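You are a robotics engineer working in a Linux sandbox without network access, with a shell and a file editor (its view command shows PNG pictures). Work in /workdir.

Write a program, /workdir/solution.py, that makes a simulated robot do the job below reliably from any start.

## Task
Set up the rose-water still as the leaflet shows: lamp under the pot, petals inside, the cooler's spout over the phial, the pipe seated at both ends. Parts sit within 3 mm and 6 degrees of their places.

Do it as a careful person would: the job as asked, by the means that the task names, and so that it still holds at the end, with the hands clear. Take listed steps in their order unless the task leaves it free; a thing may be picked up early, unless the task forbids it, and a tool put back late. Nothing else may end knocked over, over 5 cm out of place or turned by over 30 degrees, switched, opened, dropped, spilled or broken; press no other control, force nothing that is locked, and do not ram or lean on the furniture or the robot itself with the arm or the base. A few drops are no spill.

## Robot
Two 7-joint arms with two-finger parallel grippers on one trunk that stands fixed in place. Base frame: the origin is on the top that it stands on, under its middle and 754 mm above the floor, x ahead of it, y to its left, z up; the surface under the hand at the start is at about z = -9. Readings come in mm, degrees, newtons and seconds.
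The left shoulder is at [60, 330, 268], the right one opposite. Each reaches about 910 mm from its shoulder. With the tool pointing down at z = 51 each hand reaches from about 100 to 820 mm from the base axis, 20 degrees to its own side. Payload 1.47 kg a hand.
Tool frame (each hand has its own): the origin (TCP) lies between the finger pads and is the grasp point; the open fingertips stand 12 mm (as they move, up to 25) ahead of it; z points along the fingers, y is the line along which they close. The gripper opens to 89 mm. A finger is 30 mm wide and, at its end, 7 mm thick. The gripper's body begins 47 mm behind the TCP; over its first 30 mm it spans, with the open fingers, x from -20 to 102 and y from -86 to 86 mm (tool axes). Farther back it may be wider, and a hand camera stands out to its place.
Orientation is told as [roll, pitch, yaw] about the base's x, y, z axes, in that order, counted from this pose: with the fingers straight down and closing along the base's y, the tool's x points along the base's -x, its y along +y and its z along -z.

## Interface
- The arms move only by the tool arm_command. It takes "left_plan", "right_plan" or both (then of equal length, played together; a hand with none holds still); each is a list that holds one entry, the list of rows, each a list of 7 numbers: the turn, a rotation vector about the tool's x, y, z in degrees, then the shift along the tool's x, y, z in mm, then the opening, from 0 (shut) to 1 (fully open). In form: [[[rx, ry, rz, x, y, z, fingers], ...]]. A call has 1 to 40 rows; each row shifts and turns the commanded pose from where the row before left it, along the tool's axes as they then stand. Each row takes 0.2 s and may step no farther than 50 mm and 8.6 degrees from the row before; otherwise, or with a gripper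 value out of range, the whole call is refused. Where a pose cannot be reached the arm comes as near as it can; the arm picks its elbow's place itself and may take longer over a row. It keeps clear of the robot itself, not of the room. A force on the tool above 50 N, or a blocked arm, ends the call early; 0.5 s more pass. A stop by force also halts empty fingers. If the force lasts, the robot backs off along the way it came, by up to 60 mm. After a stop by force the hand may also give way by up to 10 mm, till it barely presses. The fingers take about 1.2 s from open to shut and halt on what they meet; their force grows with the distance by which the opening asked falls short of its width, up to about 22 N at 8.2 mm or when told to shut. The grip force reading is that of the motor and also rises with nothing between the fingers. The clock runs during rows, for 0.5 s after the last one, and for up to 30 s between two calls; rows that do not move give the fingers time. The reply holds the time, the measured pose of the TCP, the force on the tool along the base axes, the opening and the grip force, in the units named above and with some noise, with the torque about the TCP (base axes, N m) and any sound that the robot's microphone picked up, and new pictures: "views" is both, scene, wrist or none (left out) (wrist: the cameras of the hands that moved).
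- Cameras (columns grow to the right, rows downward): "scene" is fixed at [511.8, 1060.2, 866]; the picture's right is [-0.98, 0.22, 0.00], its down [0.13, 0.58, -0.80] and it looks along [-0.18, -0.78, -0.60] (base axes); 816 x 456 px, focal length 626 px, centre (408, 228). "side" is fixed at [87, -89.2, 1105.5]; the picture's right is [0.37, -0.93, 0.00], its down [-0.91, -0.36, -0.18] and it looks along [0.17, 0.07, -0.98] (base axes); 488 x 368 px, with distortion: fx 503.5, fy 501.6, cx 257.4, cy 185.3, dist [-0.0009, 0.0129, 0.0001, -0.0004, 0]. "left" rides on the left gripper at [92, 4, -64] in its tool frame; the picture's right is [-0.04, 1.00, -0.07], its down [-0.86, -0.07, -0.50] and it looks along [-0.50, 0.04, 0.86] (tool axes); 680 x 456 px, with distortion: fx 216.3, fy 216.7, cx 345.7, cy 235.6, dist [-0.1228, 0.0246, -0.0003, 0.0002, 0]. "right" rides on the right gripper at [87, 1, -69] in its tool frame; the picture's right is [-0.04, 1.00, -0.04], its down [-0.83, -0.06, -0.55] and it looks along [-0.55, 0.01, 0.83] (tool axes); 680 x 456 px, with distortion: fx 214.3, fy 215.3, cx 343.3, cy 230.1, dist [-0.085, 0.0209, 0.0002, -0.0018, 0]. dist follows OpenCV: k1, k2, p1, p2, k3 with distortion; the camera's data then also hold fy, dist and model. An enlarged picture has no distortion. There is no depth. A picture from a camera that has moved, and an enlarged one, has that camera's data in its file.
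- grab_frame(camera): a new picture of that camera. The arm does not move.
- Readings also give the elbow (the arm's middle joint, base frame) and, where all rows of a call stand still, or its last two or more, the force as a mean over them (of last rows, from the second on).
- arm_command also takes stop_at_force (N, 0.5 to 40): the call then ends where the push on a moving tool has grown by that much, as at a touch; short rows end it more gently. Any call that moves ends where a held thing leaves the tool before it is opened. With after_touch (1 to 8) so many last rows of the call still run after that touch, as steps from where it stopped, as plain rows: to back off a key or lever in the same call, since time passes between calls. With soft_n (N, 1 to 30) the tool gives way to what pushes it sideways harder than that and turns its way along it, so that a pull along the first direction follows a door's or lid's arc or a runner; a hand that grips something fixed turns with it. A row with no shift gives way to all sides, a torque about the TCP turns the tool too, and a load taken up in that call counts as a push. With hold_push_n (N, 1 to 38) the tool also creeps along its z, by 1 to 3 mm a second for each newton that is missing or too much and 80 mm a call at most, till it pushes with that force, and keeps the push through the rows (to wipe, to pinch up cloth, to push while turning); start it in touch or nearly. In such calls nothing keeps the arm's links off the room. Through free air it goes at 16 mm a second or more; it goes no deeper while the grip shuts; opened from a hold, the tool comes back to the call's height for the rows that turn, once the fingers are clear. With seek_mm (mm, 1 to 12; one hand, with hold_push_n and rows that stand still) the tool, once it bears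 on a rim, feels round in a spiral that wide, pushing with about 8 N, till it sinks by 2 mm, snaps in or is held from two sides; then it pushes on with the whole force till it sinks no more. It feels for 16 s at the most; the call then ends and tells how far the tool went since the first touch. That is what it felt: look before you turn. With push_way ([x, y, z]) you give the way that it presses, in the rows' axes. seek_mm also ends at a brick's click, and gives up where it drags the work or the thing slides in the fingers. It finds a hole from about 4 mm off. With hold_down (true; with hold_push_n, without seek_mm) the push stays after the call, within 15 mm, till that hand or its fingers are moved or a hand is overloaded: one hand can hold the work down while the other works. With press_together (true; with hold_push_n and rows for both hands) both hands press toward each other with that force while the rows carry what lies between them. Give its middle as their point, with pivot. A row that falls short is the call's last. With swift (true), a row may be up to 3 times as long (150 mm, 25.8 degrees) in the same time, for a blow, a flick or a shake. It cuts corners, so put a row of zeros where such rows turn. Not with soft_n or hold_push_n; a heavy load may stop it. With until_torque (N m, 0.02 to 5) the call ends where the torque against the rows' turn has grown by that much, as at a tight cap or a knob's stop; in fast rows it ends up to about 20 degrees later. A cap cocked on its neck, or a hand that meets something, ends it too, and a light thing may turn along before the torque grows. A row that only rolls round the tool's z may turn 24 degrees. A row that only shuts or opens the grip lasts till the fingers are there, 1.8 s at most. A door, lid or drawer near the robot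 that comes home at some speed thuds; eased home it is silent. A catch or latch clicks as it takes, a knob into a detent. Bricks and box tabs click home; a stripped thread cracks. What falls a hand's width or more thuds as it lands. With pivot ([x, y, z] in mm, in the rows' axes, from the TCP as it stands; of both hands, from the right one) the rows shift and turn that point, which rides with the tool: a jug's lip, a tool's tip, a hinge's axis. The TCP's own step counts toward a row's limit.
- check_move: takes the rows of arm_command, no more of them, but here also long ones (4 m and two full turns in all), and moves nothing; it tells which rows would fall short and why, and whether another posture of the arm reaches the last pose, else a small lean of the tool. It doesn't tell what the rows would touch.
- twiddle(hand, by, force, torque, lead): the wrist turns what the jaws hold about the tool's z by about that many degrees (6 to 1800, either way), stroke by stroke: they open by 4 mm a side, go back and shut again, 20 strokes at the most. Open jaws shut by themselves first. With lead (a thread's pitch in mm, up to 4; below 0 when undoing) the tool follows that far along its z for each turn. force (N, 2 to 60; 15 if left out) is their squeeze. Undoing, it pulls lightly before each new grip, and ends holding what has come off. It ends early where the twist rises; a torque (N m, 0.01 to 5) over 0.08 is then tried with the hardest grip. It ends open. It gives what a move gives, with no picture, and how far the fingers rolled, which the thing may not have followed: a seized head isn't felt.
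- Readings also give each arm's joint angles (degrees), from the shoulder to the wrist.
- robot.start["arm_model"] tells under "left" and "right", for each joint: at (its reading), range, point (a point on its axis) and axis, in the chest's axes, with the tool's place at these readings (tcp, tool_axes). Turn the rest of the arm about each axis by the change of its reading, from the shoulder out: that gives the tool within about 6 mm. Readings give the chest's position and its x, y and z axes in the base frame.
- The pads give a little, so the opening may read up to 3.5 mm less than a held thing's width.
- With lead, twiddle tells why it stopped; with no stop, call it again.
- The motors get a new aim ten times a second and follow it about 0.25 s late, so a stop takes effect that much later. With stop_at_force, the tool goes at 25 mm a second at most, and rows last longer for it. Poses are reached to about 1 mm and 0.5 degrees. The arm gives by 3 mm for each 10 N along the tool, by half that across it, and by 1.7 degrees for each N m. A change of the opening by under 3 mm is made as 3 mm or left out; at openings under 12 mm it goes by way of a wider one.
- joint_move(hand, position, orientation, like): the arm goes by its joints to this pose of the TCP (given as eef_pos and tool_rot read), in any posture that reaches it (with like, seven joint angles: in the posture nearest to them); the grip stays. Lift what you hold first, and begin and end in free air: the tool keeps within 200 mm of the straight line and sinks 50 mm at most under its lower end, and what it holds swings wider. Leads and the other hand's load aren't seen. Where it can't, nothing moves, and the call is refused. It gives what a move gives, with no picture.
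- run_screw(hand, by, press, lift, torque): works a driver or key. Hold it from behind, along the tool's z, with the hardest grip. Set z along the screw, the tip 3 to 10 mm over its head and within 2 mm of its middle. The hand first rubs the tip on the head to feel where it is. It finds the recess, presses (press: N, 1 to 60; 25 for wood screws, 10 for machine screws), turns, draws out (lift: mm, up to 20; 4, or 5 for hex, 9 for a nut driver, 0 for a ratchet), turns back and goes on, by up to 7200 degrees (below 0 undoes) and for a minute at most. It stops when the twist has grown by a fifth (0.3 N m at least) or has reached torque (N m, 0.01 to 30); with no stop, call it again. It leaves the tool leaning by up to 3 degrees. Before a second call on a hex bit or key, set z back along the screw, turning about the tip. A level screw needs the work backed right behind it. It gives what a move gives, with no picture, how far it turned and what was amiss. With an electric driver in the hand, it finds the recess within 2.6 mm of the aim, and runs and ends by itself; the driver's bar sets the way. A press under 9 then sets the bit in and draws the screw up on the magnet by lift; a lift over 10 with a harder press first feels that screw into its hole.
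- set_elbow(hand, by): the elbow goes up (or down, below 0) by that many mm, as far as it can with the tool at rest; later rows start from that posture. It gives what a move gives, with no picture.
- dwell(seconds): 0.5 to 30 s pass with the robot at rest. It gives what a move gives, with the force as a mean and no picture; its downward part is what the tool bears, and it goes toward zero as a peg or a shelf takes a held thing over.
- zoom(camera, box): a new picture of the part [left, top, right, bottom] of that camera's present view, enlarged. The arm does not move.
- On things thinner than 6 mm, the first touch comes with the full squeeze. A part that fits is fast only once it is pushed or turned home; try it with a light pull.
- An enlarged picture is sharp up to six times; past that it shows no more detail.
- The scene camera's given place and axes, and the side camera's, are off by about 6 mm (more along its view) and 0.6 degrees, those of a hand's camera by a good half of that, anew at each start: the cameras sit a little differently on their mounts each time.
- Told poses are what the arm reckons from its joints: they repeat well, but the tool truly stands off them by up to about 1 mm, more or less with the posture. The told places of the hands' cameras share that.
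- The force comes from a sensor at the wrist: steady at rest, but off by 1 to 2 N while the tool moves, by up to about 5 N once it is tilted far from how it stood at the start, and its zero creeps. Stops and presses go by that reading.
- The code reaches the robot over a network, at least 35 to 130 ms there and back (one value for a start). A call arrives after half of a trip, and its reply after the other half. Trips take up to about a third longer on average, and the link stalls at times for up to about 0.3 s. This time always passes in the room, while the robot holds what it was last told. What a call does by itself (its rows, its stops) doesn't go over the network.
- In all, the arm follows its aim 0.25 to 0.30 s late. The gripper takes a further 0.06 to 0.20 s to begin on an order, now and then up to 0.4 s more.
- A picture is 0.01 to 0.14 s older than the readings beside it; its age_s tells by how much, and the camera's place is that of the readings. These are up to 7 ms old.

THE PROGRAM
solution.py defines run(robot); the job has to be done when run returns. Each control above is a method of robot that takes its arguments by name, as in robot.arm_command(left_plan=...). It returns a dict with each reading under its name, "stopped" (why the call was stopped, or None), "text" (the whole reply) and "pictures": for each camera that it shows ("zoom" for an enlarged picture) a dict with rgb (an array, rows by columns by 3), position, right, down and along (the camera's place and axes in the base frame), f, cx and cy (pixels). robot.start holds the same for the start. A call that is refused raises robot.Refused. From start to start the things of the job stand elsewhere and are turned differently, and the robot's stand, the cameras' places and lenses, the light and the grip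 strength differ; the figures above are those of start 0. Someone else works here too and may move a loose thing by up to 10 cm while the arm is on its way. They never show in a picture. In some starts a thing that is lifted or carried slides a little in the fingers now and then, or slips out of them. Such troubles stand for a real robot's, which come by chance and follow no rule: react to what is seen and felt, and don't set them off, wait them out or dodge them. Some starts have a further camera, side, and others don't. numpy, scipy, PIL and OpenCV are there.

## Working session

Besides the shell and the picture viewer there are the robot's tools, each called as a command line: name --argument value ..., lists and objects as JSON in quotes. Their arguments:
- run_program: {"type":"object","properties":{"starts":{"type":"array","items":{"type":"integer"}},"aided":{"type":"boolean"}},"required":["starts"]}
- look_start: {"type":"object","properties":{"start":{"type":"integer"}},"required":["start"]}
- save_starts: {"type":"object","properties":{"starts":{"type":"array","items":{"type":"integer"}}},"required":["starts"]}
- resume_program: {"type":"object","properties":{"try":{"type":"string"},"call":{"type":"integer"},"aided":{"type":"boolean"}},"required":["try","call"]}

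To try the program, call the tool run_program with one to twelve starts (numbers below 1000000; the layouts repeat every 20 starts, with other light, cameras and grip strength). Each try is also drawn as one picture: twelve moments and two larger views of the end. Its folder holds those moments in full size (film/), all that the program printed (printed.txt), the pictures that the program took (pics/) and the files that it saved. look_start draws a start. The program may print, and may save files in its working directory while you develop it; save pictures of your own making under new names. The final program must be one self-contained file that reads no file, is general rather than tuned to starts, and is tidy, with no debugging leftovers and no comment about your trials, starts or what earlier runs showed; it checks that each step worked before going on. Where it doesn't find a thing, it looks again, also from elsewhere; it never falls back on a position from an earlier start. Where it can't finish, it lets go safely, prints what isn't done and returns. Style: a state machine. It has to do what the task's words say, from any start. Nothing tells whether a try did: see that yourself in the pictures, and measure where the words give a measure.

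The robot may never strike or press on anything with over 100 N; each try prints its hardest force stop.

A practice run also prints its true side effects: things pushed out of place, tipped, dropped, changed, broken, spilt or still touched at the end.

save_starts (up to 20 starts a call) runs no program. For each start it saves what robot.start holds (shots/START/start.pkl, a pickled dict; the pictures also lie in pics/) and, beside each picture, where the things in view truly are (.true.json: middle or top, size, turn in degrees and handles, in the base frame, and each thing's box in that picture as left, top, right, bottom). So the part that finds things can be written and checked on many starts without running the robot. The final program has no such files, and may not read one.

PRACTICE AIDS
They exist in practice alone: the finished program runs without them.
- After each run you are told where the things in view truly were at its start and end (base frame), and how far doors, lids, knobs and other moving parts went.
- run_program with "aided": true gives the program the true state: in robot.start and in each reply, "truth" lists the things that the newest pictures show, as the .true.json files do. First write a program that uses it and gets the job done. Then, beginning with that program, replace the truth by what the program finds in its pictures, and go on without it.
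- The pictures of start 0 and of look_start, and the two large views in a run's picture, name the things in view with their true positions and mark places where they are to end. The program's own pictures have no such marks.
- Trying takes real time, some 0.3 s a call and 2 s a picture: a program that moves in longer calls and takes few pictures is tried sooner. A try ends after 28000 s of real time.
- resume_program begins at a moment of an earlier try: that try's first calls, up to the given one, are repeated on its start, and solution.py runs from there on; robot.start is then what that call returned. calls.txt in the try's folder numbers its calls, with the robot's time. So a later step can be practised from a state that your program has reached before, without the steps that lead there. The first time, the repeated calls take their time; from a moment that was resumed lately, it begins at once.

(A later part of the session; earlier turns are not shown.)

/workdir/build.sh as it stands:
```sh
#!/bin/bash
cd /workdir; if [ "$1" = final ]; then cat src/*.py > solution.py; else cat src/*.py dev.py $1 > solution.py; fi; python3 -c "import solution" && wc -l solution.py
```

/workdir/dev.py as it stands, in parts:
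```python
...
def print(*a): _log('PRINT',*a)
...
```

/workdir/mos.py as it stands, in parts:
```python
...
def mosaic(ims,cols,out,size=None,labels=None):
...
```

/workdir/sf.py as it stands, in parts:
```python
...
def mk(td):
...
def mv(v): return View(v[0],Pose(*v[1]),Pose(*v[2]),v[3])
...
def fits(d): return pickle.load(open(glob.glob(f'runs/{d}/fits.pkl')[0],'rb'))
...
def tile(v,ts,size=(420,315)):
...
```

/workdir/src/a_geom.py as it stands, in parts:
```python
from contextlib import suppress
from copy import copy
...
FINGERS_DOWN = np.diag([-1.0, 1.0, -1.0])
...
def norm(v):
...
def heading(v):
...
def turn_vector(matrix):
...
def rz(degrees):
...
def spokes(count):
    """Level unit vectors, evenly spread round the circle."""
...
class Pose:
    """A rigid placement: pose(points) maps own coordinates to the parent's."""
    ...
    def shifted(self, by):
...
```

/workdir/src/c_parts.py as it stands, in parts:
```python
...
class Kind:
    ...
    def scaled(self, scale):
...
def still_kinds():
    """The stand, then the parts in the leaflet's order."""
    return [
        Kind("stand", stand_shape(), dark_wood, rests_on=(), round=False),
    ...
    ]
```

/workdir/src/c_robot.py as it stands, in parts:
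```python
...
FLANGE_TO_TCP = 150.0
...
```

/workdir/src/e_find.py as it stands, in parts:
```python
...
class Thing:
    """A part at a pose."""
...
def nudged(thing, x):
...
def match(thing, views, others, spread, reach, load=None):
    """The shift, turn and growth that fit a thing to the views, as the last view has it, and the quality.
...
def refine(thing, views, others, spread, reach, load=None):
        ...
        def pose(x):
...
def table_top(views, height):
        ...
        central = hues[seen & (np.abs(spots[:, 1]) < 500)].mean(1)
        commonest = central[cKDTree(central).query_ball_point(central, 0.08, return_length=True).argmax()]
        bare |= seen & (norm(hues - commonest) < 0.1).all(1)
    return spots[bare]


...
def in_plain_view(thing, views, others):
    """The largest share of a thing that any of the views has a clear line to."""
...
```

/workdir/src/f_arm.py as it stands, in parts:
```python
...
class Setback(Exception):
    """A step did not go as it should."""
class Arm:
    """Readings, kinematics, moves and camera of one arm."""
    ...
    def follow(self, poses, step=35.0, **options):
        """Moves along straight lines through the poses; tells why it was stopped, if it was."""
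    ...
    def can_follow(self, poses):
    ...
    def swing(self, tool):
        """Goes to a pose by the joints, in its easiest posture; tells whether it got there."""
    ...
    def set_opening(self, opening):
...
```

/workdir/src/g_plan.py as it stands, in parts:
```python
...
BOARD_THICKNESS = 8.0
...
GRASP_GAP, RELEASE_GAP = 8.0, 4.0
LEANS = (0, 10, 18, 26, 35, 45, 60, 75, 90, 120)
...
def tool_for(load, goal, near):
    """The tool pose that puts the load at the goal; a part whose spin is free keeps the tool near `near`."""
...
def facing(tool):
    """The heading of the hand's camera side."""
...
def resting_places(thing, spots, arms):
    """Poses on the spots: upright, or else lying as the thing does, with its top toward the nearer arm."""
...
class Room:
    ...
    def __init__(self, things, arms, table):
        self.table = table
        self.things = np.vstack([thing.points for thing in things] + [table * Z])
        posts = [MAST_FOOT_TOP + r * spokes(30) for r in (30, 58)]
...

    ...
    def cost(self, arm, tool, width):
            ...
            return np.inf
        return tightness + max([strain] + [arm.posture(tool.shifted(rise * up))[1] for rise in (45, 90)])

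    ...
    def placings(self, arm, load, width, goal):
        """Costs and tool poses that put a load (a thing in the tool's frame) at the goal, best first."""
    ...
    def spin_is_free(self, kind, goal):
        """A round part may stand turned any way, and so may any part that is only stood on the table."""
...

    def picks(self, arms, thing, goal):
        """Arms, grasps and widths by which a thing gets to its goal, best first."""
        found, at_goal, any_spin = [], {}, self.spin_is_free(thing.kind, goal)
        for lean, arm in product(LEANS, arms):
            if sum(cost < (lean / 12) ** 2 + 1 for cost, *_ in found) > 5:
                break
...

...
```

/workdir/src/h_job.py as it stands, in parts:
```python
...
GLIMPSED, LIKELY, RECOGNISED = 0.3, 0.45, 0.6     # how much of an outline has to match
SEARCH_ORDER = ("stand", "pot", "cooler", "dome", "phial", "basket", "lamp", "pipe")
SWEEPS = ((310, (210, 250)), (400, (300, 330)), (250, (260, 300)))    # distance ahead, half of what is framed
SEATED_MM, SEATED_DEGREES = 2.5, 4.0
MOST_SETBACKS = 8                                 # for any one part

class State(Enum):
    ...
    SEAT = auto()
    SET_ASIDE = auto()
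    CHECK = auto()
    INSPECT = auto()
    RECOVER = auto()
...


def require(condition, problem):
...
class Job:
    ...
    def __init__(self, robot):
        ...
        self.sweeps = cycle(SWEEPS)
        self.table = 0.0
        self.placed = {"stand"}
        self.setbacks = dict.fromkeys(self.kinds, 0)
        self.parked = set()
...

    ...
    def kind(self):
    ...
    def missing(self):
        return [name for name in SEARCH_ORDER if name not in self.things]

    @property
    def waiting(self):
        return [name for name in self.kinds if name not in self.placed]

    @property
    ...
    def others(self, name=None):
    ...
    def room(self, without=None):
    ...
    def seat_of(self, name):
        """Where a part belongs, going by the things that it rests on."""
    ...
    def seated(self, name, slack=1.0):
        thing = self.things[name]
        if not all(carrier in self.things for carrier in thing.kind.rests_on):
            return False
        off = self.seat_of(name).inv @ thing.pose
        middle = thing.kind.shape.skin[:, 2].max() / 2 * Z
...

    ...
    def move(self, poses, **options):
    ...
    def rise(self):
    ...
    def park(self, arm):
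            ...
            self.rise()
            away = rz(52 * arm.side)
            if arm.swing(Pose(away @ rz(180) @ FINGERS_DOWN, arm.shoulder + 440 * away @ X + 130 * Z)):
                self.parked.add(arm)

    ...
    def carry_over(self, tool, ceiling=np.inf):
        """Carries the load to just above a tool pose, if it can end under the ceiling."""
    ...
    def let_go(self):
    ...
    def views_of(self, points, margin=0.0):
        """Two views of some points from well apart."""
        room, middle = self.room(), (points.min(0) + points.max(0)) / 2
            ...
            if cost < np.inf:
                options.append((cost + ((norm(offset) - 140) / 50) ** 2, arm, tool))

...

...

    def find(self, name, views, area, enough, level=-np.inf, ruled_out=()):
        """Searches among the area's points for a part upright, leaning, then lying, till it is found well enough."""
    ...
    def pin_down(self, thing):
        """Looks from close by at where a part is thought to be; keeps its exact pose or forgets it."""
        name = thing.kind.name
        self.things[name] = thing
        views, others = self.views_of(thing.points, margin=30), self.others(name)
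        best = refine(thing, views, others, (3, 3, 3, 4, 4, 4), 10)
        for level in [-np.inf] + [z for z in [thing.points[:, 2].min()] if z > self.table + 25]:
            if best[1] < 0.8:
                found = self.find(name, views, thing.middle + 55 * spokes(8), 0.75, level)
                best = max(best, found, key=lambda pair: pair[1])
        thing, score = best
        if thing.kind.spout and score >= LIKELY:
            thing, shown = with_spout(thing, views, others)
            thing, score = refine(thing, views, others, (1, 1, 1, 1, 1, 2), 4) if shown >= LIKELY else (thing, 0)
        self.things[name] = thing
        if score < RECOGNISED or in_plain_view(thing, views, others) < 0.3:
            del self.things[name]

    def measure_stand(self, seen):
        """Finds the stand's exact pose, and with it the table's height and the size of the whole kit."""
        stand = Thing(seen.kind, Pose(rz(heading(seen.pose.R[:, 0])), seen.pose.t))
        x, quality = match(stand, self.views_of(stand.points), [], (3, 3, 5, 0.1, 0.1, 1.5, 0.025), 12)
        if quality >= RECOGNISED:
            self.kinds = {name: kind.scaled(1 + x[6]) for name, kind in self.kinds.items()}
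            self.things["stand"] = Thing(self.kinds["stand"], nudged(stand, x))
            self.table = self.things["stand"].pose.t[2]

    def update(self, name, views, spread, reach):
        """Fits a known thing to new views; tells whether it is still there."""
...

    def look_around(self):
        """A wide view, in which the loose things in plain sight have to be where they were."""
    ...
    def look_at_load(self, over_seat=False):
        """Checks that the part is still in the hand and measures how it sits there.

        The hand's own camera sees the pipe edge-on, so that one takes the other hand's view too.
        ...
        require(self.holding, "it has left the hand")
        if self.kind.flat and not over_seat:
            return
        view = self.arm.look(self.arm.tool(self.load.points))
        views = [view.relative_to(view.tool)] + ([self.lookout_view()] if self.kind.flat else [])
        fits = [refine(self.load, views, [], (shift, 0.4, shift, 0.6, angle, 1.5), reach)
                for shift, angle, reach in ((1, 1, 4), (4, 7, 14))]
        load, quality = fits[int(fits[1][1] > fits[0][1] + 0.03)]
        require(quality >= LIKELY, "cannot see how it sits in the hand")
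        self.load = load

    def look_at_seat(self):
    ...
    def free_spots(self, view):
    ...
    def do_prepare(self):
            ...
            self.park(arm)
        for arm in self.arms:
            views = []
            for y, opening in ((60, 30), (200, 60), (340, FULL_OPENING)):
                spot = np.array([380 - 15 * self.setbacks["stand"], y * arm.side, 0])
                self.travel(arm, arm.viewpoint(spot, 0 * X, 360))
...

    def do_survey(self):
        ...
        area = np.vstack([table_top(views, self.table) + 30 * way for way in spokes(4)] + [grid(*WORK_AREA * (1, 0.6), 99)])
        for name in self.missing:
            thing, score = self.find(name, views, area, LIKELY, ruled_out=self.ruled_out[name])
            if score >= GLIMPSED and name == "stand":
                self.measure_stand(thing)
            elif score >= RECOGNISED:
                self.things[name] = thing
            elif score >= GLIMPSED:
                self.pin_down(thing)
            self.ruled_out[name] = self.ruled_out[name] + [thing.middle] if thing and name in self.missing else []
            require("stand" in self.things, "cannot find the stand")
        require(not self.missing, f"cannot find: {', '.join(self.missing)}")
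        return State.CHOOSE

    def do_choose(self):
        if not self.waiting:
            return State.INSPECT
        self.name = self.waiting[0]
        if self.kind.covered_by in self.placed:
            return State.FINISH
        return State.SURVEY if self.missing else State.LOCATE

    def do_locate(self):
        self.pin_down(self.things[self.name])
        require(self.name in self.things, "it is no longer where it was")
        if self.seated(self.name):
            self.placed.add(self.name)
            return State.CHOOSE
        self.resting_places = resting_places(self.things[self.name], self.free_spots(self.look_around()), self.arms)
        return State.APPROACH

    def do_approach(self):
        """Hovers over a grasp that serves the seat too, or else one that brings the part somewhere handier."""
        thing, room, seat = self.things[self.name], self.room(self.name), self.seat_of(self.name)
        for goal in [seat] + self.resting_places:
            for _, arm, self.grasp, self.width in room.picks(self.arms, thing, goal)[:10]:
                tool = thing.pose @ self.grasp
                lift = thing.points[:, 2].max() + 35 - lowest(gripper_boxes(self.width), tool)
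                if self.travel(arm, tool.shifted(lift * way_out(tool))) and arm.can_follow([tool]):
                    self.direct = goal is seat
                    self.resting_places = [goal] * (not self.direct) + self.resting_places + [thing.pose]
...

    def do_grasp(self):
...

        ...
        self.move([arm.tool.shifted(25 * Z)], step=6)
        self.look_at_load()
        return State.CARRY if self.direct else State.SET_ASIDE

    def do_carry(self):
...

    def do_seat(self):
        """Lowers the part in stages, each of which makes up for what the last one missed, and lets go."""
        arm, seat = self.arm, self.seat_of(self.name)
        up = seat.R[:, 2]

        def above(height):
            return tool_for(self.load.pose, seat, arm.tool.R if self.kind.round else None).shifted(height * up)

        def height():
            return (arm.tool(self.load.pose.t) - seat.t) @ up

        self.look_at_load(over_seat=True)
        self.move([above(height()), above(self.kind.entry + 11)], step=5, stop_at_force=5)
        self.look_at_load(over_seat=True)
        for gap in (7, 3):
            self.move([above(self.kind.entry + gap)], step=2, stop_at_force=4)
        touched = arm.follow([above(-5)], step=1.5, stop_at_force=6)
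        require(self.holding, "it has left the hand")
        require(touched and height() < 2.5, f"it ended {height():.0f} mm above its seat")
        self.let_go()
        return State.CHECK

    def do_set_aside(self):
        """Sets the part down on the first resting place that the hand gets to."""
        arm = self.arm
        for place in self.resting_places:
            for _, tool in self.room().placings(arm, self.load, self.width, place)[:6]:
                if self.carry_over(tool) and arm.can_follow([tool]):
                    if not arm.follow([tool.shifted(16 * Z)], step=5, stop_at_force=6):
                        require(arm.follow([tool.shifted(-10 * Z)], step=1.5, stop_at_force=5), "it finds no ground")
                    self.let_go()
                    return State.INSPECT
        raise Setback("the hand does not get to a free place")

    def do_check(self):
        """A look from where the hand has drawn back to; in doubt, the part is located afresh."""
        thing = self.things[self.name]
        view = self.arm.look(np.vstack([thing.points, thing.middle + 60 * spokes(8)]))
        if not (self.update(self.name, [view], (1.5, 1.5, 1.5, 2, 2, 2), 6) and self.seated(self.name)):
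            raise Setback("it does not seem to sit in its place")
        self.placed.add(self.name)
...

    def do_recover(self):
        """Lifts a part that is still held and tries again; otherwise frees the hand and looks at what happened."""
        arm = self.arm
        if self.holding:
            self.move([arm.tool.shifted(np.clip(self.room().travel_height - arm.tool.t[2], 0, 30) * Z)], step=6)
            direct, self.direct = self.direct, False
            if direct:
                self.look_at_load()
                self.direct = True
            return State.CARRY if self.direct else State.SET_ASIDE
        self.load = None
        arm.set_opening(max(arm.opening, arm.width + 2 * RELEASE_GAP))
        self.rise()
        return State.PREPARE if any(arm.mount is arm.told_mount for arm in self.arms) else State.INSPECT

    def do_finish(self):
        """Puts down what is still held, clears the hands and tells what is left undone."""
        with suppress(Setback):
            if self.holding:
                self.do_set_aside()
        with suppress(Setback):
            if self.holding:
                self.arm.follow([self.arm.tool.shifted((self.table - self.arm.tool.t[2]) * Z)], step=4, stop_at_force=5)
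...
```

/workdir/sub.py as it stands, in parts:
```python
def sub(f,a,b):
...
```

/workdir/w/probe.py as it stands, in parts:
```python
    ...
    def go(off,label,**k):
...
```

```bash
cd /workdir && python3 - <<'E'
from sub import sub
# --- planning: keep away from the other arm's post
sub('plan','''        self.table = table
        self.things =''','''        self.table, self.arms = table, arms
        self.things =''')
sub('plan','''        return tightness + max([strain]''','''        rival = next(other.shoulder for other in self.arms if other is not arm)
        tightness += (max(0, 260 - norm((tool([0 * Z, -FLANGE_TO_TCP * Z]) - rival)[:, :2]).min()) / 25) ** 2
        return tightness + max([strain]''')
sub('plan','''    def picks(self, arms, thing, goal):
        """Arms, grasps and widths by which a thing gets to its goal, best first."""
        found, at_goal, any_spin = [], {}, self.spin_is_free(thing.kind, goal)
        for lean, arm in product(LEANS, arms):
''','''    def picks(self, arms, thing, goal):
        """Costs, arms, grasps and widths by which a thing gets to its goal, best first."""
        found, at_goal, any_spin = [], {}, self.spin_is_free(thing.kind, goal)
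        for lean, arm in product(LEANS, arms):
''')
sub('job','''            away = rz(52 * arm.side)
            if arm.swing(Pose(away @ rz(180) @ FINGERS_DOWN, arm.shoulder + 440 * away @ X + 130 * Z)):''',
'''            away = rz(72 * arm.side)
            if arm.swing(Pose(away @ rz(180) @ FINGERS_DOWN, arm.shoulder + 400 * away @ X + 130 * Z)):''')
sub('job','''        for goal in [seat] + self.resting_places:
            for _, arm, self.grasp, self.width in room.picks(self.arms, thing, goal)[:10]:
''','''        for goal, arms in product([seat] + self.resting_places, (self.arms, self.arms[:1], self.arms[1:])):
            for _, arm, self.grasp, self.width in room.picks(arms, thing, goal)[:5]:
''')
# --- load
sub('job','''        """Checks that the part is still in the hand and measures how it sits there.
''','''        """Measures how the part sits in the hand, however far it has slid; tells whether that can be seen.
''')
sub('job','''        if self.kind.flat and not over_seat:
            return
''','''        if self.kind.flat and not over_seat:
            return True
''')
sub('job','''        fits = [refine(self.load, views, [], (shift, 0.4, shift, 0.6, angle, 1.5), reach)
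                for shift, angle, reach in ((1, 1, 4), (4, 7, 14))]
        load, quality = fits[int(fits[1][1] > fits[0][1] + 0.03)]
        require(quality >= LIKELY, "cannot see how it sits in the hand")
        self.load = load
''','''        others = [Thing(thing.kind, view.tool.inv @ thing.pose) for thing in self.others()]
        best, best_quality = None, LIKELY
        for slide, spread, reach in SLIDES:
            slid = Thing(self.kind, self.load.pose.shifted(-slide * Z @ view.tool.R))
            if not slide or best_quality < 0.7:
                load, quality = refine(slid, views, others, spread, reach)
                if quality > best_quality + 0.03:
                    best, best_quality = load, quality
        self.load = best or self.load
        return best is not None
''')
sub('job','''SEATED_MM, SEATED''','''SLIDES = [(0, (1, 0.4, 1, 0.6, 1, 1.5), 4), (0, (4, 0.4, 4, 0.6, 7, 1.5), 14),      # in the hand: sag, spread, reach
          *((sag, (5, 3, 4, 4, 8, 3), 16) for sag in (8, 16, 24))]
PECKS = ((0, 0), (-1.3, 0), (1.3, 0), (-0.7, 1.2), (-0.7, -1.2), (-2.4, 0), (2.4, 0))     # toward and across the camera
SEATED_MM, SEATED''')
sub('job','''    SET_ASIDE = auto()
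''','''    SET_ASIDE = auto()
    PUT_DOWN = auto()
''')
sub('job','''        self.look_at_load()
        return State.CARRY if self.direct else State.SET_ASIDE
''','''        if not self.look_at_load() or norm(self.load.pose(self.grasp.t)) > 8:
            return State.PUT_DOWN
        return State.CARRY if self.direct else State.SET_ASIDE
''')
s=open('src/h_job.py').read()
a=s.index('    def do_seat(self):'); b=s.index('    def do_check(self):')
s=s[:a]+'''    def do_seat(self):
        """Lowers the part in stages and lets go; where it lands on the seat's rim, it tries a little to one side."""
        arm, seat = self.arm, self.seat_of(self.name)
        up, hover = seat.R[:, 2], self.kind.entry + 11

        def above(height, aside=(0, 0)):
            tool = tool_for(self.load.pose, seat, arm.tool.R if self.kind.round else None)
            return tool.shifted(height * up + rz(facing(tool))[:, :2] @ aside)

        def height():
            return (arm.tool(self.load.pose.t) - seat.t) @ up

        def look():
            require(self.look_at_load(over_seat=True), "cannot see how it sits in the hand")
            require(norm(turn_vector(arm.tool.R.T @ above(0).R)) < 12, "it has turned in the hand")

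        look()
        self.move([above(max(height(), hover)), above(hover)], step=5, stop_at_force=5)
        for aside in PECKS:
            look()
            for gap in (7, 3):
                self.move([above(self.kind.entry + gap, aside)], step=2, stop_at_force=4)
            arm.follow([above(-7, aside)], step=1.5, stop_at_force=5)
            require(self.holding, "it has left the hand")
            if height() < 2.2:
                require(height() > -5, "it has missed its seat")
                self.let_go()
                return State.CHECK
            self.move([arm.tool.shifted(max(hover - height(), 0) * up)], step=4)
        raise Setback("it does not sink into its seat")

    def do_set_aside(self):
        """Carries the part over the first resting place that the hand gets to."""
        for place in self.resting_places:
            for _, tool in self.room().placings(self.arm, self.load, self.width, place)[:6]:
                if self.carry_over(tool) and self.arm.can_follow([tool]):
                    return State.PUT_DOWN
        raise Setback("the hand does not get to a free place")

    def do_put_down(self):
        """Lowers the part straight down till it bears on something, and lets go."""
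        arm = self.arm
        on_table = arm.tool.shifted((self.table - arm.tool(self.load.points)[:, 2].min()) * Z)
        require(arm.follow([on_table.shifted(20 * Z)], step=5, stop_at_force=5)
                or arm.follow([on_table.shifted(-8 * Z)], step=1.5, stop_at_force=5), "it finds no ground")
        self.let_go()
        self.setbacks[self.name] += 1
        return State.INSPECT

'''+s[b:]
a=s.index('    def do_recover(self):'); b=s.index('        for arm in self.arms:\n            with suppress')
s=s[:a]+'''    def do_recover(self):
        """Lifts a part that is still held and tries again; otherwise frees the hand and looks at what happened."""
        arm = self.arm
        if self.holding:
            self.move([arm.tool.shifted(np.clip(self.room().travel_height - arm.tool.t[2], 0, 25) * Z)], step=6)
            return State.CARRY if self.look_at_load() and self.direct else State.SET_ASIDE
        if self.load:
            fallen, seat = Thing(self.kind, arm.tool @ self.load.pose), self.seat_of(self.name)
            below = fallen.pose.shifted((self.table + BOARD_THICKNESS - fallen.points[:, 2].min()) * Z)
            self.things[self.name] = Thing(self.kind, seat if norm((below.t - seat.t)[:2]) < 30 else below)
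            self.load = None
        arm.set_opening(max(arm.opening, arm.width + 2 * RELEASE_GAP))
        self.rise()
        return State.PREPARE if any(arm.mount is arm.told_mount for arm in self.arms) else State.INSPECT

    def do_finish(self):
        """Puts down what is still held, clears the hands and tells what is left undone."""
        for step in (self.do_set_aside, self.do_put_down):
            with suppress(Setback):
                if self.holding:
                    step()
'''+s[b:]
open('src/h_job.py','w').write(s)
sub('job','''        if score < RECOGNISED or in_plain_view(thing, views, others) < 0.3:''','''        if score < RECOGNISED:''')
sub('job','''        """Two views of some points from well apart."""''','''        """Two views of some points from well apart; after setbacks, from elsewhere than before."""''')
sub('job','''                options.append((cost + ((norm(offset) - 140) / 50) ** 2, arm, tool))''',
'''                whim = self.random.uniform(0, 2 * min(self.setbacks[self.name], 4))
                options.append((cost + ((norm(offset) - 140) / 50) ** 2 + whim, arm, tool))''')
sub('job','''        self.table = 0.0
''','''        self.random = np.random.default_rng(0)
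        self.table = 0.0
''')
sub('find','''        commonest = central[cKDTree(central).query_ball_point(central, 0.08, return_length=True).argmax()]
        bare |= seen & (norm(hues - commonest) < 0.1).all(1)
''','''        if len(central):
            commonest = central[cKDTree(central).query_ball_point(central, 0.08, return_length=True).argmax()]
            bare |= seen & (norm(hues - commonest) < 0.1).all(1)
''')
E
./build.sh; cat > w/tslide.py <<'E'
import sys; sys.path.insert(0,'/workdir')
from sf import *
ims=[];L=[]
for d,k in (('013_start63',63),('013_start63',65),('013_start72',65),('013_start72',67)):
    f=fits(d)[k]; ld=mk(f[0]); v=mv(f[2][0]); best=None; bq=.45
    for slide,spread,reach in SLIDES:
        t,q=refine(Thing(ld.kind,ld.pose.shifted(slide*Z)),[v],[],spread,reach); print(d,k,slide,round(q,2),t.pose.t,round(t.pose.tilt,1))
        if q>bq+.03: best,bq=t,q
    ims.append(tile(v,[(best or ld,(0,255,0))])); L.append(f'{d} {bq:.2f}')
mosaic(ims,2,'w/m.png',labels=L)
E
OMP_NUM_THREADS=1 python3 w/tslide.py
```

```text
1719 solution.py
013_start63 63 0 0.26 [-1.15  0.24 95.02] 179.8
013_start63 63 0 0.26 [-4.17  0.28 93.65] 175.8
013_start63 63 8 0.37 [ -9.9   -2.27 101.76] 171.7
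013_start63 63 16 0.78 [ 15.74  -5.53 113.64] 170.6
013_start63 63 24 0.77 [ 15.74  -5.55 113.67] 170.6
013_start63 65 0 0.24 [-0.97  0.09 94.52] 179.7
013_start63 65 0 0.24 [-3.78  0.26 96.3 ] 177.2
013_start63 65 8 0.41 [ -9.89  -2.57 104.07] 172.5
013_start63 65 16 0.81 [ 16.03  -5.44 113.51] 170.5
013_start63 65 24 0.79 [ 16.03  -5.46 113.56] 170.5
013_start72 65 0 0.25 [-1.04 -0.12 92.34] 179.4
013_start72 65 0 0.29 [-3.53 -0.11 92.71] 179.6
013_start72 65 8 0.97 [ -1.58  -0.09 117.16] 179.6
013_start72 65 16 0.97 [ -1.58  -0.09 117.17] 179.6
013_start72 65 24 0.97 [ -1.59  -0.09 117.19] 179.6
013_start72 67 0 0.19 [-0.45 -0.13 93.07] 179.8
013_start72 67 0 0.24 [ 0.   -0.17 94.22] 176.0
013_start72 67 8 0.43 [ -3.42  -0.14 105.26] 174.6
013_start72 67 16 0.97 [ -1.41  -0.13 117.22] 179.7
013_start72 67 24 0.97 [ -1.42  -0.14 117.25] 179.7
```

View /workdir/w/m.png

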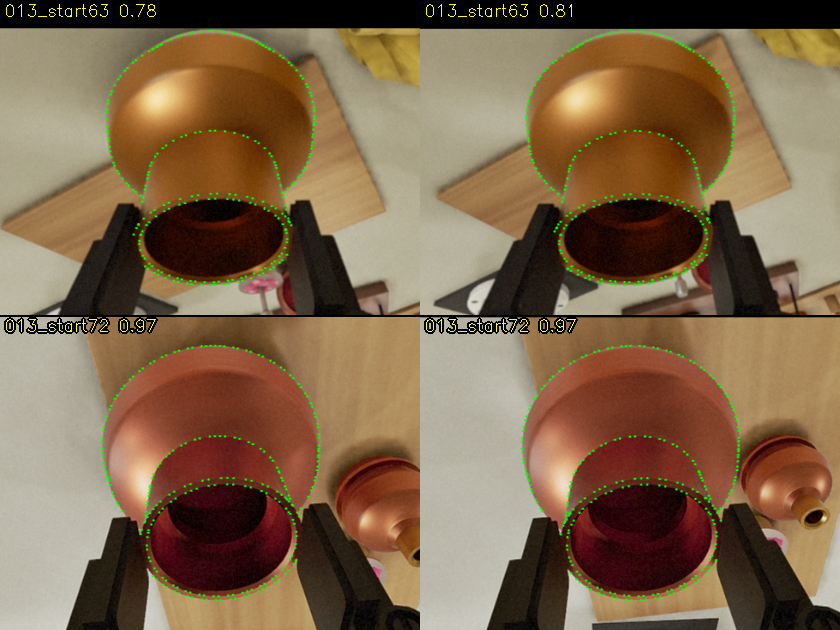

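```bash
cd /workdir && python3 - <<'E'
from sub import sub
sub('job','''        return [name for name in SEARCH_ORDER if name not in self.things]

    @property
    def waiting(self):
        return [name for name in self.kinds if name not in self.placed]
''','''        return [name for name in SEARCH_ORDER if name not in self.things and name not in self.placed]

    @property
    def waiting(self):
        return [name for name in LEAFLET_ORDER if name not in self.placed]

    @property
    def built(self):
        return ["stand"] + [name for name in LEAFLET_ORDER if name in self.placed]
''')
sub('job','''SEARCH_ORDER =''','''LEAFLET_ORDER = ("lamp", "phial", "pot", "basket", "dome", "cooler", "pipe")
SEARCH_ORDER =''')
sub('job','''        self.placed = {"stand"}
''','''        self.placed = set()
''')
sub('parts','''    """The stand, then the parts in the leaflet's order."""
''','')
sub('job','''        if not all(carrier in self.things for carrier in thing.kind.rests_on):
            return False
''','')
s=open('src/h_job.py').read()
a=s.index('        self.things[name] = thing\n        if score < RECOGNISED:'); b=s.index('    def update(self')
s=s[:a]+'''        self.things[name] = thing
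        if score < RECOGNISED:
            del self.things[name]
        return views

    def set_stand(self, stand):
        """Notes where the stand is, or that it is lost, along with the parts that are seated on it."""
        for name in self.built:
            self.things.pop(name, None)
            if stand:
                self.things[name] = Thing(self.kinds[name], self.seat_of(name) if name in self.placed else stand)

    def measure_stand(self, seen):
        """Finds the stand's exact pose, and with it the table's height and the size of the whole kit."""
        self.set_stand(Pose(rz(heading(seen.pose.R[:, 0])), seen.pose.t))
        stand, growth = self.things["stand"], 0.025 * (not self.placed)
        x, quality = match(stand, self.views_of(stand.points), self.others("stand"), (3, 3, 5, 0.1, 0.1, 1.5, growth), 12)
        if quality >= RECOGNISED:
            self.kinds = {name: kind.scaled(1 + x[6]) for name, kind in self.kinds.items()}
            self.table = nudged(stand, x).t[2]
        self.set_stand(nudged(stand, x) if quality >= RECOGNISED else None)

'''+s[b:]
a=s.index('        for name in self.missing:\n            thing, score = self.find'); b=s.index('    def do_approach(self')
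s=s[:a]+'''        for name in self.missing:
            thing, score = self.find(name, views, area, LIKELY, ruled_out=self.ruled_out[name])
            if score >= GLIMPSED and name == "stand":
                self.measure_stand(thing)
            elif score >= RECOGNISED:
                self.things[name] = thing
            elif score >= GLIMPSED:
                self.pin_down(thing)
            require("stand" in self.things, "cannot find the stand")
            self.ruled_out[name] = self.ruled_out[name][-2:] + [thing.middle] if thing and name in self.missing else []
        if self.name in self.missing:
            self.pin_down(Thing(self.kind, self.seat_of(self.name)))
        require(not self.missing, f"cannot find: {', '.join(self.missing)}")
        return State.CHOOSE

    def do_choose(self):
        if "stand" in self.missing:
            return State.SURVEY
        if not self.waiting:
            return State.INSPECT
        self.name = self.waiting[0]
        if self.kind.covered_by in self.placed:
            return State.FINISH
        return State.SURVEY if self.missing else State.LOCATE

    def do_locate(self):
        """Measures the part in turn, which may be in its seat already."""
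        views = self.pin_down(self.things[self.name])
        require(self.name in self.things, "it is no longer where it was")
        if self.seated(self.name, slack=4):
            for name in self.kind.rests_on:
                require(self.update(name, views, (2, 2, 2, 1, 1, 1), 8), f"the {name} is not where it was")
        if self.seated(self.name):
            self.placed.add(self.name)
            return State.CHOOSE
        self.resting_places = resting_places(self.things[self.name], self.free_spots(self.look_around()), self.arms)
        return State.APPROACH

'''+s[b:]
a=s.index('    def do_check(self):'); b=s.index('    def do_recover(self')
s=s[:a]+'''    def do_check(self):
        """A look from where the hand has drawn back to; in doubt, or if its turn matters, it is located afresh."""
        thing = self.things[self.name]
        view = self.arm.look(np.vstack([thing.points, thing.middle + 60 * spokes(8)]))
        require(self.update(self.name, [view], (1.5, 1.5, 1.5, 2, 2, 2), 6) and self.seated(self.name),
                "it does not seem to sit in its place")
        if thing.kind.spout:
            self.setbacks[self.name] += 1
            return State.LOCATE
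        self.placed.add(self.name)
        return State.CHOOSE

    def do_inspect(self):
        """Looks over what is built so far, and takes off the list what is not in its place."""
        if "stand" in self.things:
            views = self.views_of(np.vstack([self.things[name].points for name in self.built]))
            if not self.update("stand", views, (2, 2, 2, 2, 2, 2), 8):
                self.set_stand(None)
                raise Setback("the stand is not where it was")
            for name in self.built[1:]:
                hidden = in_plain_view(self.things[name], views, self.others(name)) < 0.5
                if not (hidden or self.update(name, views, (2, 2, 2, 2, 2, 2), 8) and self.seated(name, slack=1.5)):
                    self.placed.remove(name)
                    self.setbacks[name] += 1
        unfinished = self.waiting or self.missing
        return State.CHOOSE if unfinished and max(self.setbacks.values()) <= MOST_SETBACKS else State.FINISH

'''+s[b:]
open('src/h_job.py','w').write(s)
E
sed -n '/^class Job/,/# ---- moving/p' src/h_job.py
```

```text
class Job:
    """The state machine: each state is a method that returns the next state or raises a Setback."""

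    def __init__(self, robot):
        self.arms = [Arm(robot, "left"), Arm(robot, "right")]
        self.kinds = {kind.name: kind.scaled(NOMINAL_SCALE) for kind in still_kinds()}
        self.things = {}          # where each thing was last seen, unless it is lost or in the hand
        self.ruled_out = {name: [] for name in self.kinds}
        self.sweeps = cycle(SWEEPS)
        self.random = np.random.default_rng(0)
        self.table = 0.0
        self.placed = set()
        self.setbacks = dict.fromkeys(self.kinds, 0)
        self.parked = set()
        self.name, self.arm = "stand", self.arms[0]       # the part in turn and the arm at work
        self.grasp, self.width = None, 0.0                # the tool's pose on that part, and its width there
        self.load = None                                  # the part as it sits in the hand
        self.resting_places = []                          # where it could be set down
        self.direct = True                                # whether it goes straight to its seat

    def run(self):
        state = State.PREPARE
        while state is not State.DONE:
            try:
                state = getattr(self, "do_" + state.name.lower())()
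            except Setback as problem:
                print(f"{self.name}: {problem}")
                self.setbacks[self.name] += 1
                state = State.RECOVER if self.setbacks[self.name] <= MOST_SETBACKS else State.FINISH

    # ---- what is known

    @property
    def kind(self):
        return self.kinds[self.name]

    @property
    def missing(self):
        return [name for name in SEARCH_ORDER if name not in self.things and name not in self.placed]

    @property
    def waiting(self):
        return [name for name in LEAFLET_ORDER if name not in self.placed]

    @property
    def built(self):
        return ["stand"] + [name for name in LEAFLET_ORDER if name in self.placed]

    @property
    def holding(self):
        return self.load is not None and self.arm.width > 4

    @property
    def other_arm(self):
        return self.arms[self.arm is self.arms[0]]

    def others(self, name=None):
        return [thing for other, thing in self.things.items() if other != name]

    def room(self, without=None):
        return Room(self.others(without), self.arms, self.table)

    def seat_of(self, name):
        """Where a part belongs, going by the things that it rests on."""
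        kind = self.kinds[name]
        carriers = [self.things[carrier] for carrier in kind.rests_on]
        if len(carriers) == 1:
            return carriers[0].pose @ Pose(t=kind.seat - carriers[0].kind.seat)
        high, low = (c.pose((kind.seat - c.kind.seat) * Z + kind.entry * Z) for c in carriers)
        along = unit(low - high)
        across = unit(np.cross(Z, along))
        return Pose(np.c_[along, across, np.cross(along, across)], (high + low) / 2 - kind.entry * Z)

    def seated(self, name, slack=1.0):
        thing = self.things[name]
        off = self.seat_of(name).inv @ thing.pose
        middle = thing.kind.shape.skin[:, 2].max() / 2 * Z
        angle = off.tilt if thing.kind.round else norm(turn_vector(off.R))
        return norm(off(middle) - middle) < slack * SEATED_MM and angle < slack * SEATED_DEGREES

    # ---- moving
```

```bash
cd /workdir && python3 - <<'E'
from sub import sub
sub('geom','from contextlib','from collections import Counter\nfrom contextlib')
sub('job','''MOST_SETBACKS = 8                                 # for any one part''','''MOST_VISITS = 10                                  # to any one state for any one part''')
sub('job','''        self.setbacks = dict.fromkeys(self.kinds, 0)
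''','''        self.visits = Counter()
''')
sub('job','''        self.arms = [Arm(robot, "left"), Arm(robot, "right")]
''','''        self.arms = [Arm(robot, "left"), Arm(robot, "right")]
        self.mishaps = (Setback, robot.Refused)
''')
sub('job','''            try:
                state = getattr(self, "do_" + state.name.lower())()
            except Setback as problem:
                print(f"{self.name}: {problem}")
                self.setbacks[self.name] += 1
                state = State.RECOVER if self.setbacks[self.name] <= MOST_SETBACKS else State.FINISH
''','''            self.visits[self.name, state] += 1
            if self.visits[self.name, state] > MOST_VISITS:
                state = State.FINISH
            try:
                state = getattr(self, "do_" + state.name.lower())()
            except self.mishaps as problem:
                print(f"{self.name}: {problem}")
                state = State.RECOVER
''')
sub('job','''    @property
    def missing(self):''','''    @property
    def setbacks(self):
        return self.visits[self.name, State.RECOVER]

    @property
    def missing(self):''')
sub('job','min(self.setbacks[self.name], 4)','min(self.setbacks, 4)')
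sub('job','self.setbacks["stand"]','self.setbacks')
sub('job','''        thing = self.things[name]
        off = self.seat_of''','''        thing = self.things[name]
        if not all(carrier in self.things for carrier in thing.kind.rests_on):
            return False
        off = self.seat_of''')
sub('job','''    def set_stand(self, stand):''','''    def set_stand(self, pose):''')
sub('job','''            if stand:
                self.things[name] = Thing(self.kinds[name], self.seat_of(name) if name in self.placed else stand)
''','''            if pose:
                self.things[name] = Thing(self.kinds[name], pose @ Pose(t=self.kinds[name].seat))
''')
sub('job','''        if "stand" in self.missing:
            return State.SURVEY
        if not self.waiting:
            return State.INSPECT
        self.name = self.waiting[0]
        if self.kind.covered_by in self.placed:
            return State.FINISH
        return State.SURVEY if self.missing else State.LOCATE
''','''        self.name = self.waiting[0] if self.waiting else "stand"
        if self.missing:
            return State.SURVEY
        return State.LOCATE if self.waiting else State.INSPECT
''')
sub('job','''            return State.CHOOSE
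        self.resting_places = resting''','''            return State.CHOOSE
        require(self.kind.covered_by not in self.placed, f"it is out of place under the {self.kind.covered_by}")
        self.resting_places = resting''')
sub('job','''            self.setbacks[self.name] += 1
            return State.LOCATE''','''            return State.LOCATE''')
sub('job','''        self.let_go()
        self.setbacks[self.name] += 1
''','''        self.let_go()
''')
s=open('src/h_job.py').read()
a=s.index('    def do_inspect(self):'); b=s.index('    def do_recover(self')
s=s[:a]+'''    def do_inspect(self):
        """Looks over what is built so far, and takes off the list what is not in its place."""
        if "stand" in self.missing:
            return State.CHOOSE
        views = self.views_of(np.vstack([self.things[name].points for name in self.built]))
        in_sight = [name for name in self.built[1:] if in_plain_view(self.things[name], views, self.others(name)) > 0.5]
        found = [name for name in ["stand"] + in_sight if self.update(name, views, (2, 2, 2, 2, 2, 2), 8)]
        if "stand" not in found:
            self.set_stand(None)
            raise Setback("the stand is not where it was")
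        for name in reversed(in_sight):
            if not (self.seated(name, slack=1.3) if name in found else self.kinds[name].covered_by in self.placed):
                self.placed.remove(name)
        return State.CHOOSE if self.waiting else State.FINISH

'''+s[b:]
s=s.replace('suppress(Setback)','suppress(*self.mishaps)')
open('src/h_job.py','w').write(s)
E
./build.sh; grep -n setbacks src/*.py
```

```text
1747 solution.py
src/h_job.py:80:    def setbacks(self):
src/h_job.py:190:        """Two views of some points from well apart; after setbacks, from elsewhere than before."""
src/h_job.py:198:                whim = self.random.uniform(0, 2 * min(self.setbacks, 4))
src/h_job.py:358:                spot = np.array([380 - 15 * self.setbacks, y * arm.side, 0])
```

run_program --starts '[62,72,74,75]' --aided true

```text
start 62: the program ran to its end; ended at 533 s after 385 calls; force stops 0; side effects: none; picture: runs/016_start62/film.png
truly, at the start (base frame, mm): still stand middle [278.0, -35.0, 41.0], turned -174.0 degrees; spirit lamp middle [183.0, 429.0, 22.0], turned 109.0 degrees; blue phial middle [226.0, -277.0, 34.0], turned 113.0 degrees; copper still pot middle [308.0, 490.0, 49.0], turned 12.0 degrees; petal basket middle [234.0, 340.0, 35.0], turned 40.0 degrees; onion dome middle [322.0, 352.0, 36.0], turned -110.0 degrees; coil cooler middle [347.0, -149.0, 59.0], turned 106.0 degrees; swan-neck pipe middle [429.0, -221.0, 37.0], turned -87.0 degrees; pipe board middle [345.0, -226.0, 13.0], turned -87.0 degrees; still leaflet middle [583.0, 85.0, 119.0], turned -89.0 degrees; pot board middle [291.0, 351.0, 0.0], turned -86.0 degrees
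truly, at the end (base frame, mm): still stand middle [278.0, -35.0, 41.0], turned -174.0 degrees; spirit lamp middle [357.0, -27.0, 32.0], turned 175.0 degrees; blue phial middle [174.0, -45.0, 44.0], turned 120.0 degrees; copper still pot middle [357.0, -27.0, 102.0], turned -74.0 degrees; petal basket middle [357.0, -28.0, 139.0], turned -16.0 degrees; onion dome middle [357.0, -27.0, 171.0], turned -163.0 degrees; coil cooler middle [214.0, -41.0, 134.0], turned -174.0 degrees; swan-neck pipe middle [294.0, -33.0, 210.0], turned -174.0 degrees

start 72: the program ran to its end; ended at 461 s after 363 calls; force stops 0; side effects: none; picture: runs/016_start72/film.png
truly, at the start (base frame, mm): still stand middle [255.0, -40.0, 43.0], turned -92.0 degrees; spirit lamp middle [175.0, 280.0, 25.0], turned 151.0 degrees; blue phial middle [249.0, -403.0, 37.0], turned -56.0 degrees; copper still pot middle [368.0, 361.0, 55.0], turned 127.0 degrees; petal basket middle [262.0, 261.0, 38.0], turned -108.0 degrees; onion dome middle [326.0, 255.0, 39.0], turned 85.0 degrees; coil cooler middle [317.0, -244.0, 61.0], turned 173.0 degrees; swan-neck pipe middle [417.0, -282.0, 40.0], turned -81.0 degrees; still leaflet middle [591.0, 55.0, 125.0], turned -82.0 degrees; pipe board middle [334.0, -295.0, 16.0], turned -81.0 degrees; pot board middle [307.0, 299.0, 3.0], turned -83.0 degrees
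truly, at the end (base frame, mm): still stand middle [255.0, -40.0, 43.0], turned -92.0 degrees; spirit lamp middle [257.0, 39.0, 34.0], turned 167.0 degrees; blue phial middle [252.0, -143.0, 46.0], turned 46.0 degrees; copper still pot middle [257.0, 39.0, 103.0], turned 68.0 degrees; petal basket middle [258.0, 38.0, 139.0], turned -155.0 degrees; onion dome middle [258.0, 39.0, 172.0], turned 51.0 degrees; coil cooler middle [253.0, -103.0, 135.0], turned -92.0 degrees; swan-neck pipe middle [256.0, -24.0, 210.0], turned -92.0 degrees

start 74: the program ran to its end; ended at 544 s after 395 calls; force stops 0; side effects: none; picture: runs/016_start74/film.png
truly, at the start (base frame, mm): still stand middle [251.0, 82.0, 43.0], turned 81.0 degrees; spirit lamp middle [207.0, 477.0, 26.0], turned 50.0 degrees; blue phial middle [256.0, -277.0, 37.0], turned 49.0 degrees; copper still pot middle [329.0, 455.0, 56.0], turned 103.0 degrees; petal basket middle [181.0, 312.0, 38.0], turned 26.0 degrees; onion dome middle [282.0, 343.0, 39.0], turned 47.0 degrees; coil cooler middle [372.0, -128.0, 61.0], turned -13.0 degrees; swan-neck pipe middle [441.0, -210.0, 40.0], turned -80.0 degrees; pipe board middle [358.0, -225.0, 16.0], turned -80.0 degrees; still leaflet middle [587.0, 127.0, 130.0], turned -82.0 degrees; pot board middle [280.0, 383.0, 3.0], turned -84.0 degrees
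truly, at the end (base frame, mm): still stand middle [251.0, 82.0, 43.0], turned 81.0 degrees; spirit lamp middle [238.0, 3.0, 34.0], turned -64.0 degrees; blue phial middle [268.0, 185.0, 46.0], turned 114.0 degrees; copper still pot middle [238.0, 4.0, 104.0], turned 12.0 degrees; petal basket middle [238.0, 3.0, 140.0], turned -28.0 degrees; onion dome middle [238.0, 4.0, 173.0], turned -28.0 degrees; coil cooler middle [260.0, 145.0, 136.0], turned 82.0 degrees; swan-neck pipe middle [248.0, 66.0, 211.0], turned 81.0 degrees

start 75: the program ran to its end; ended at 502 s after 358 calls; force stops 0; side effects: none; picture: runs/016_start75/film.png
truly, at the start (base frame, mm): still stand middle [277.0, 94.0, 40.0], turned -14.0 degrees; spirit lamp middle [201.0, 363.0, 22.0], turned -128.0 degrees; blue phial middle [187.0, -422.0, 26.0], turned -176.0 degrees; copper still pot middle [388.0, 444.0, 53.0], turned -61.0 degrees; petal basket middle [244.0, 268.0, 35.0], turned 88.0 degrees; onion dome middle [297.0, 332.0, 36.0], turned 144.0 degrees; coil cooler middle [302.0, -186.0, 59.0], turned 84.0 degrees; swan-neck pipe middle [414.0, -261.0, 37.0], turned -85.0 degrees; pipe board middle [329.0, -268.0, 13.0], turned -85.0 degrees; still leaflet middle [570.0, 34.0, 126.0], turned -88.0 degrees; pot board middle [301.0, 339.0, -1.0], turned -87.0 degrees
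truly, at the end (base frame, mm): still stand middle [277.0, 94.0, 40.0], turned -14.0 degrees; spirit lamp middle [199.0, 114.0, 31.0], turned 156.0 degrees; blue phial middle [381.0, 68.0, 43.0], turned -161.0 degrees; copper still pot middle [199.0, 114.0, 102.0], turned -135.0 degrees; petal basket middle [198.0, 116.0, 139.0], turned 56.0 degrees; onion dome middle [199.0, 116.0, 173.0], turned 93.0 degrees; coil cooler middle [340.0, 78.0, 135.0], turned -15.0 degrees; swan-neck pipe middle [261.0, 100.0, 212.0], turned -15.0 degrees
```

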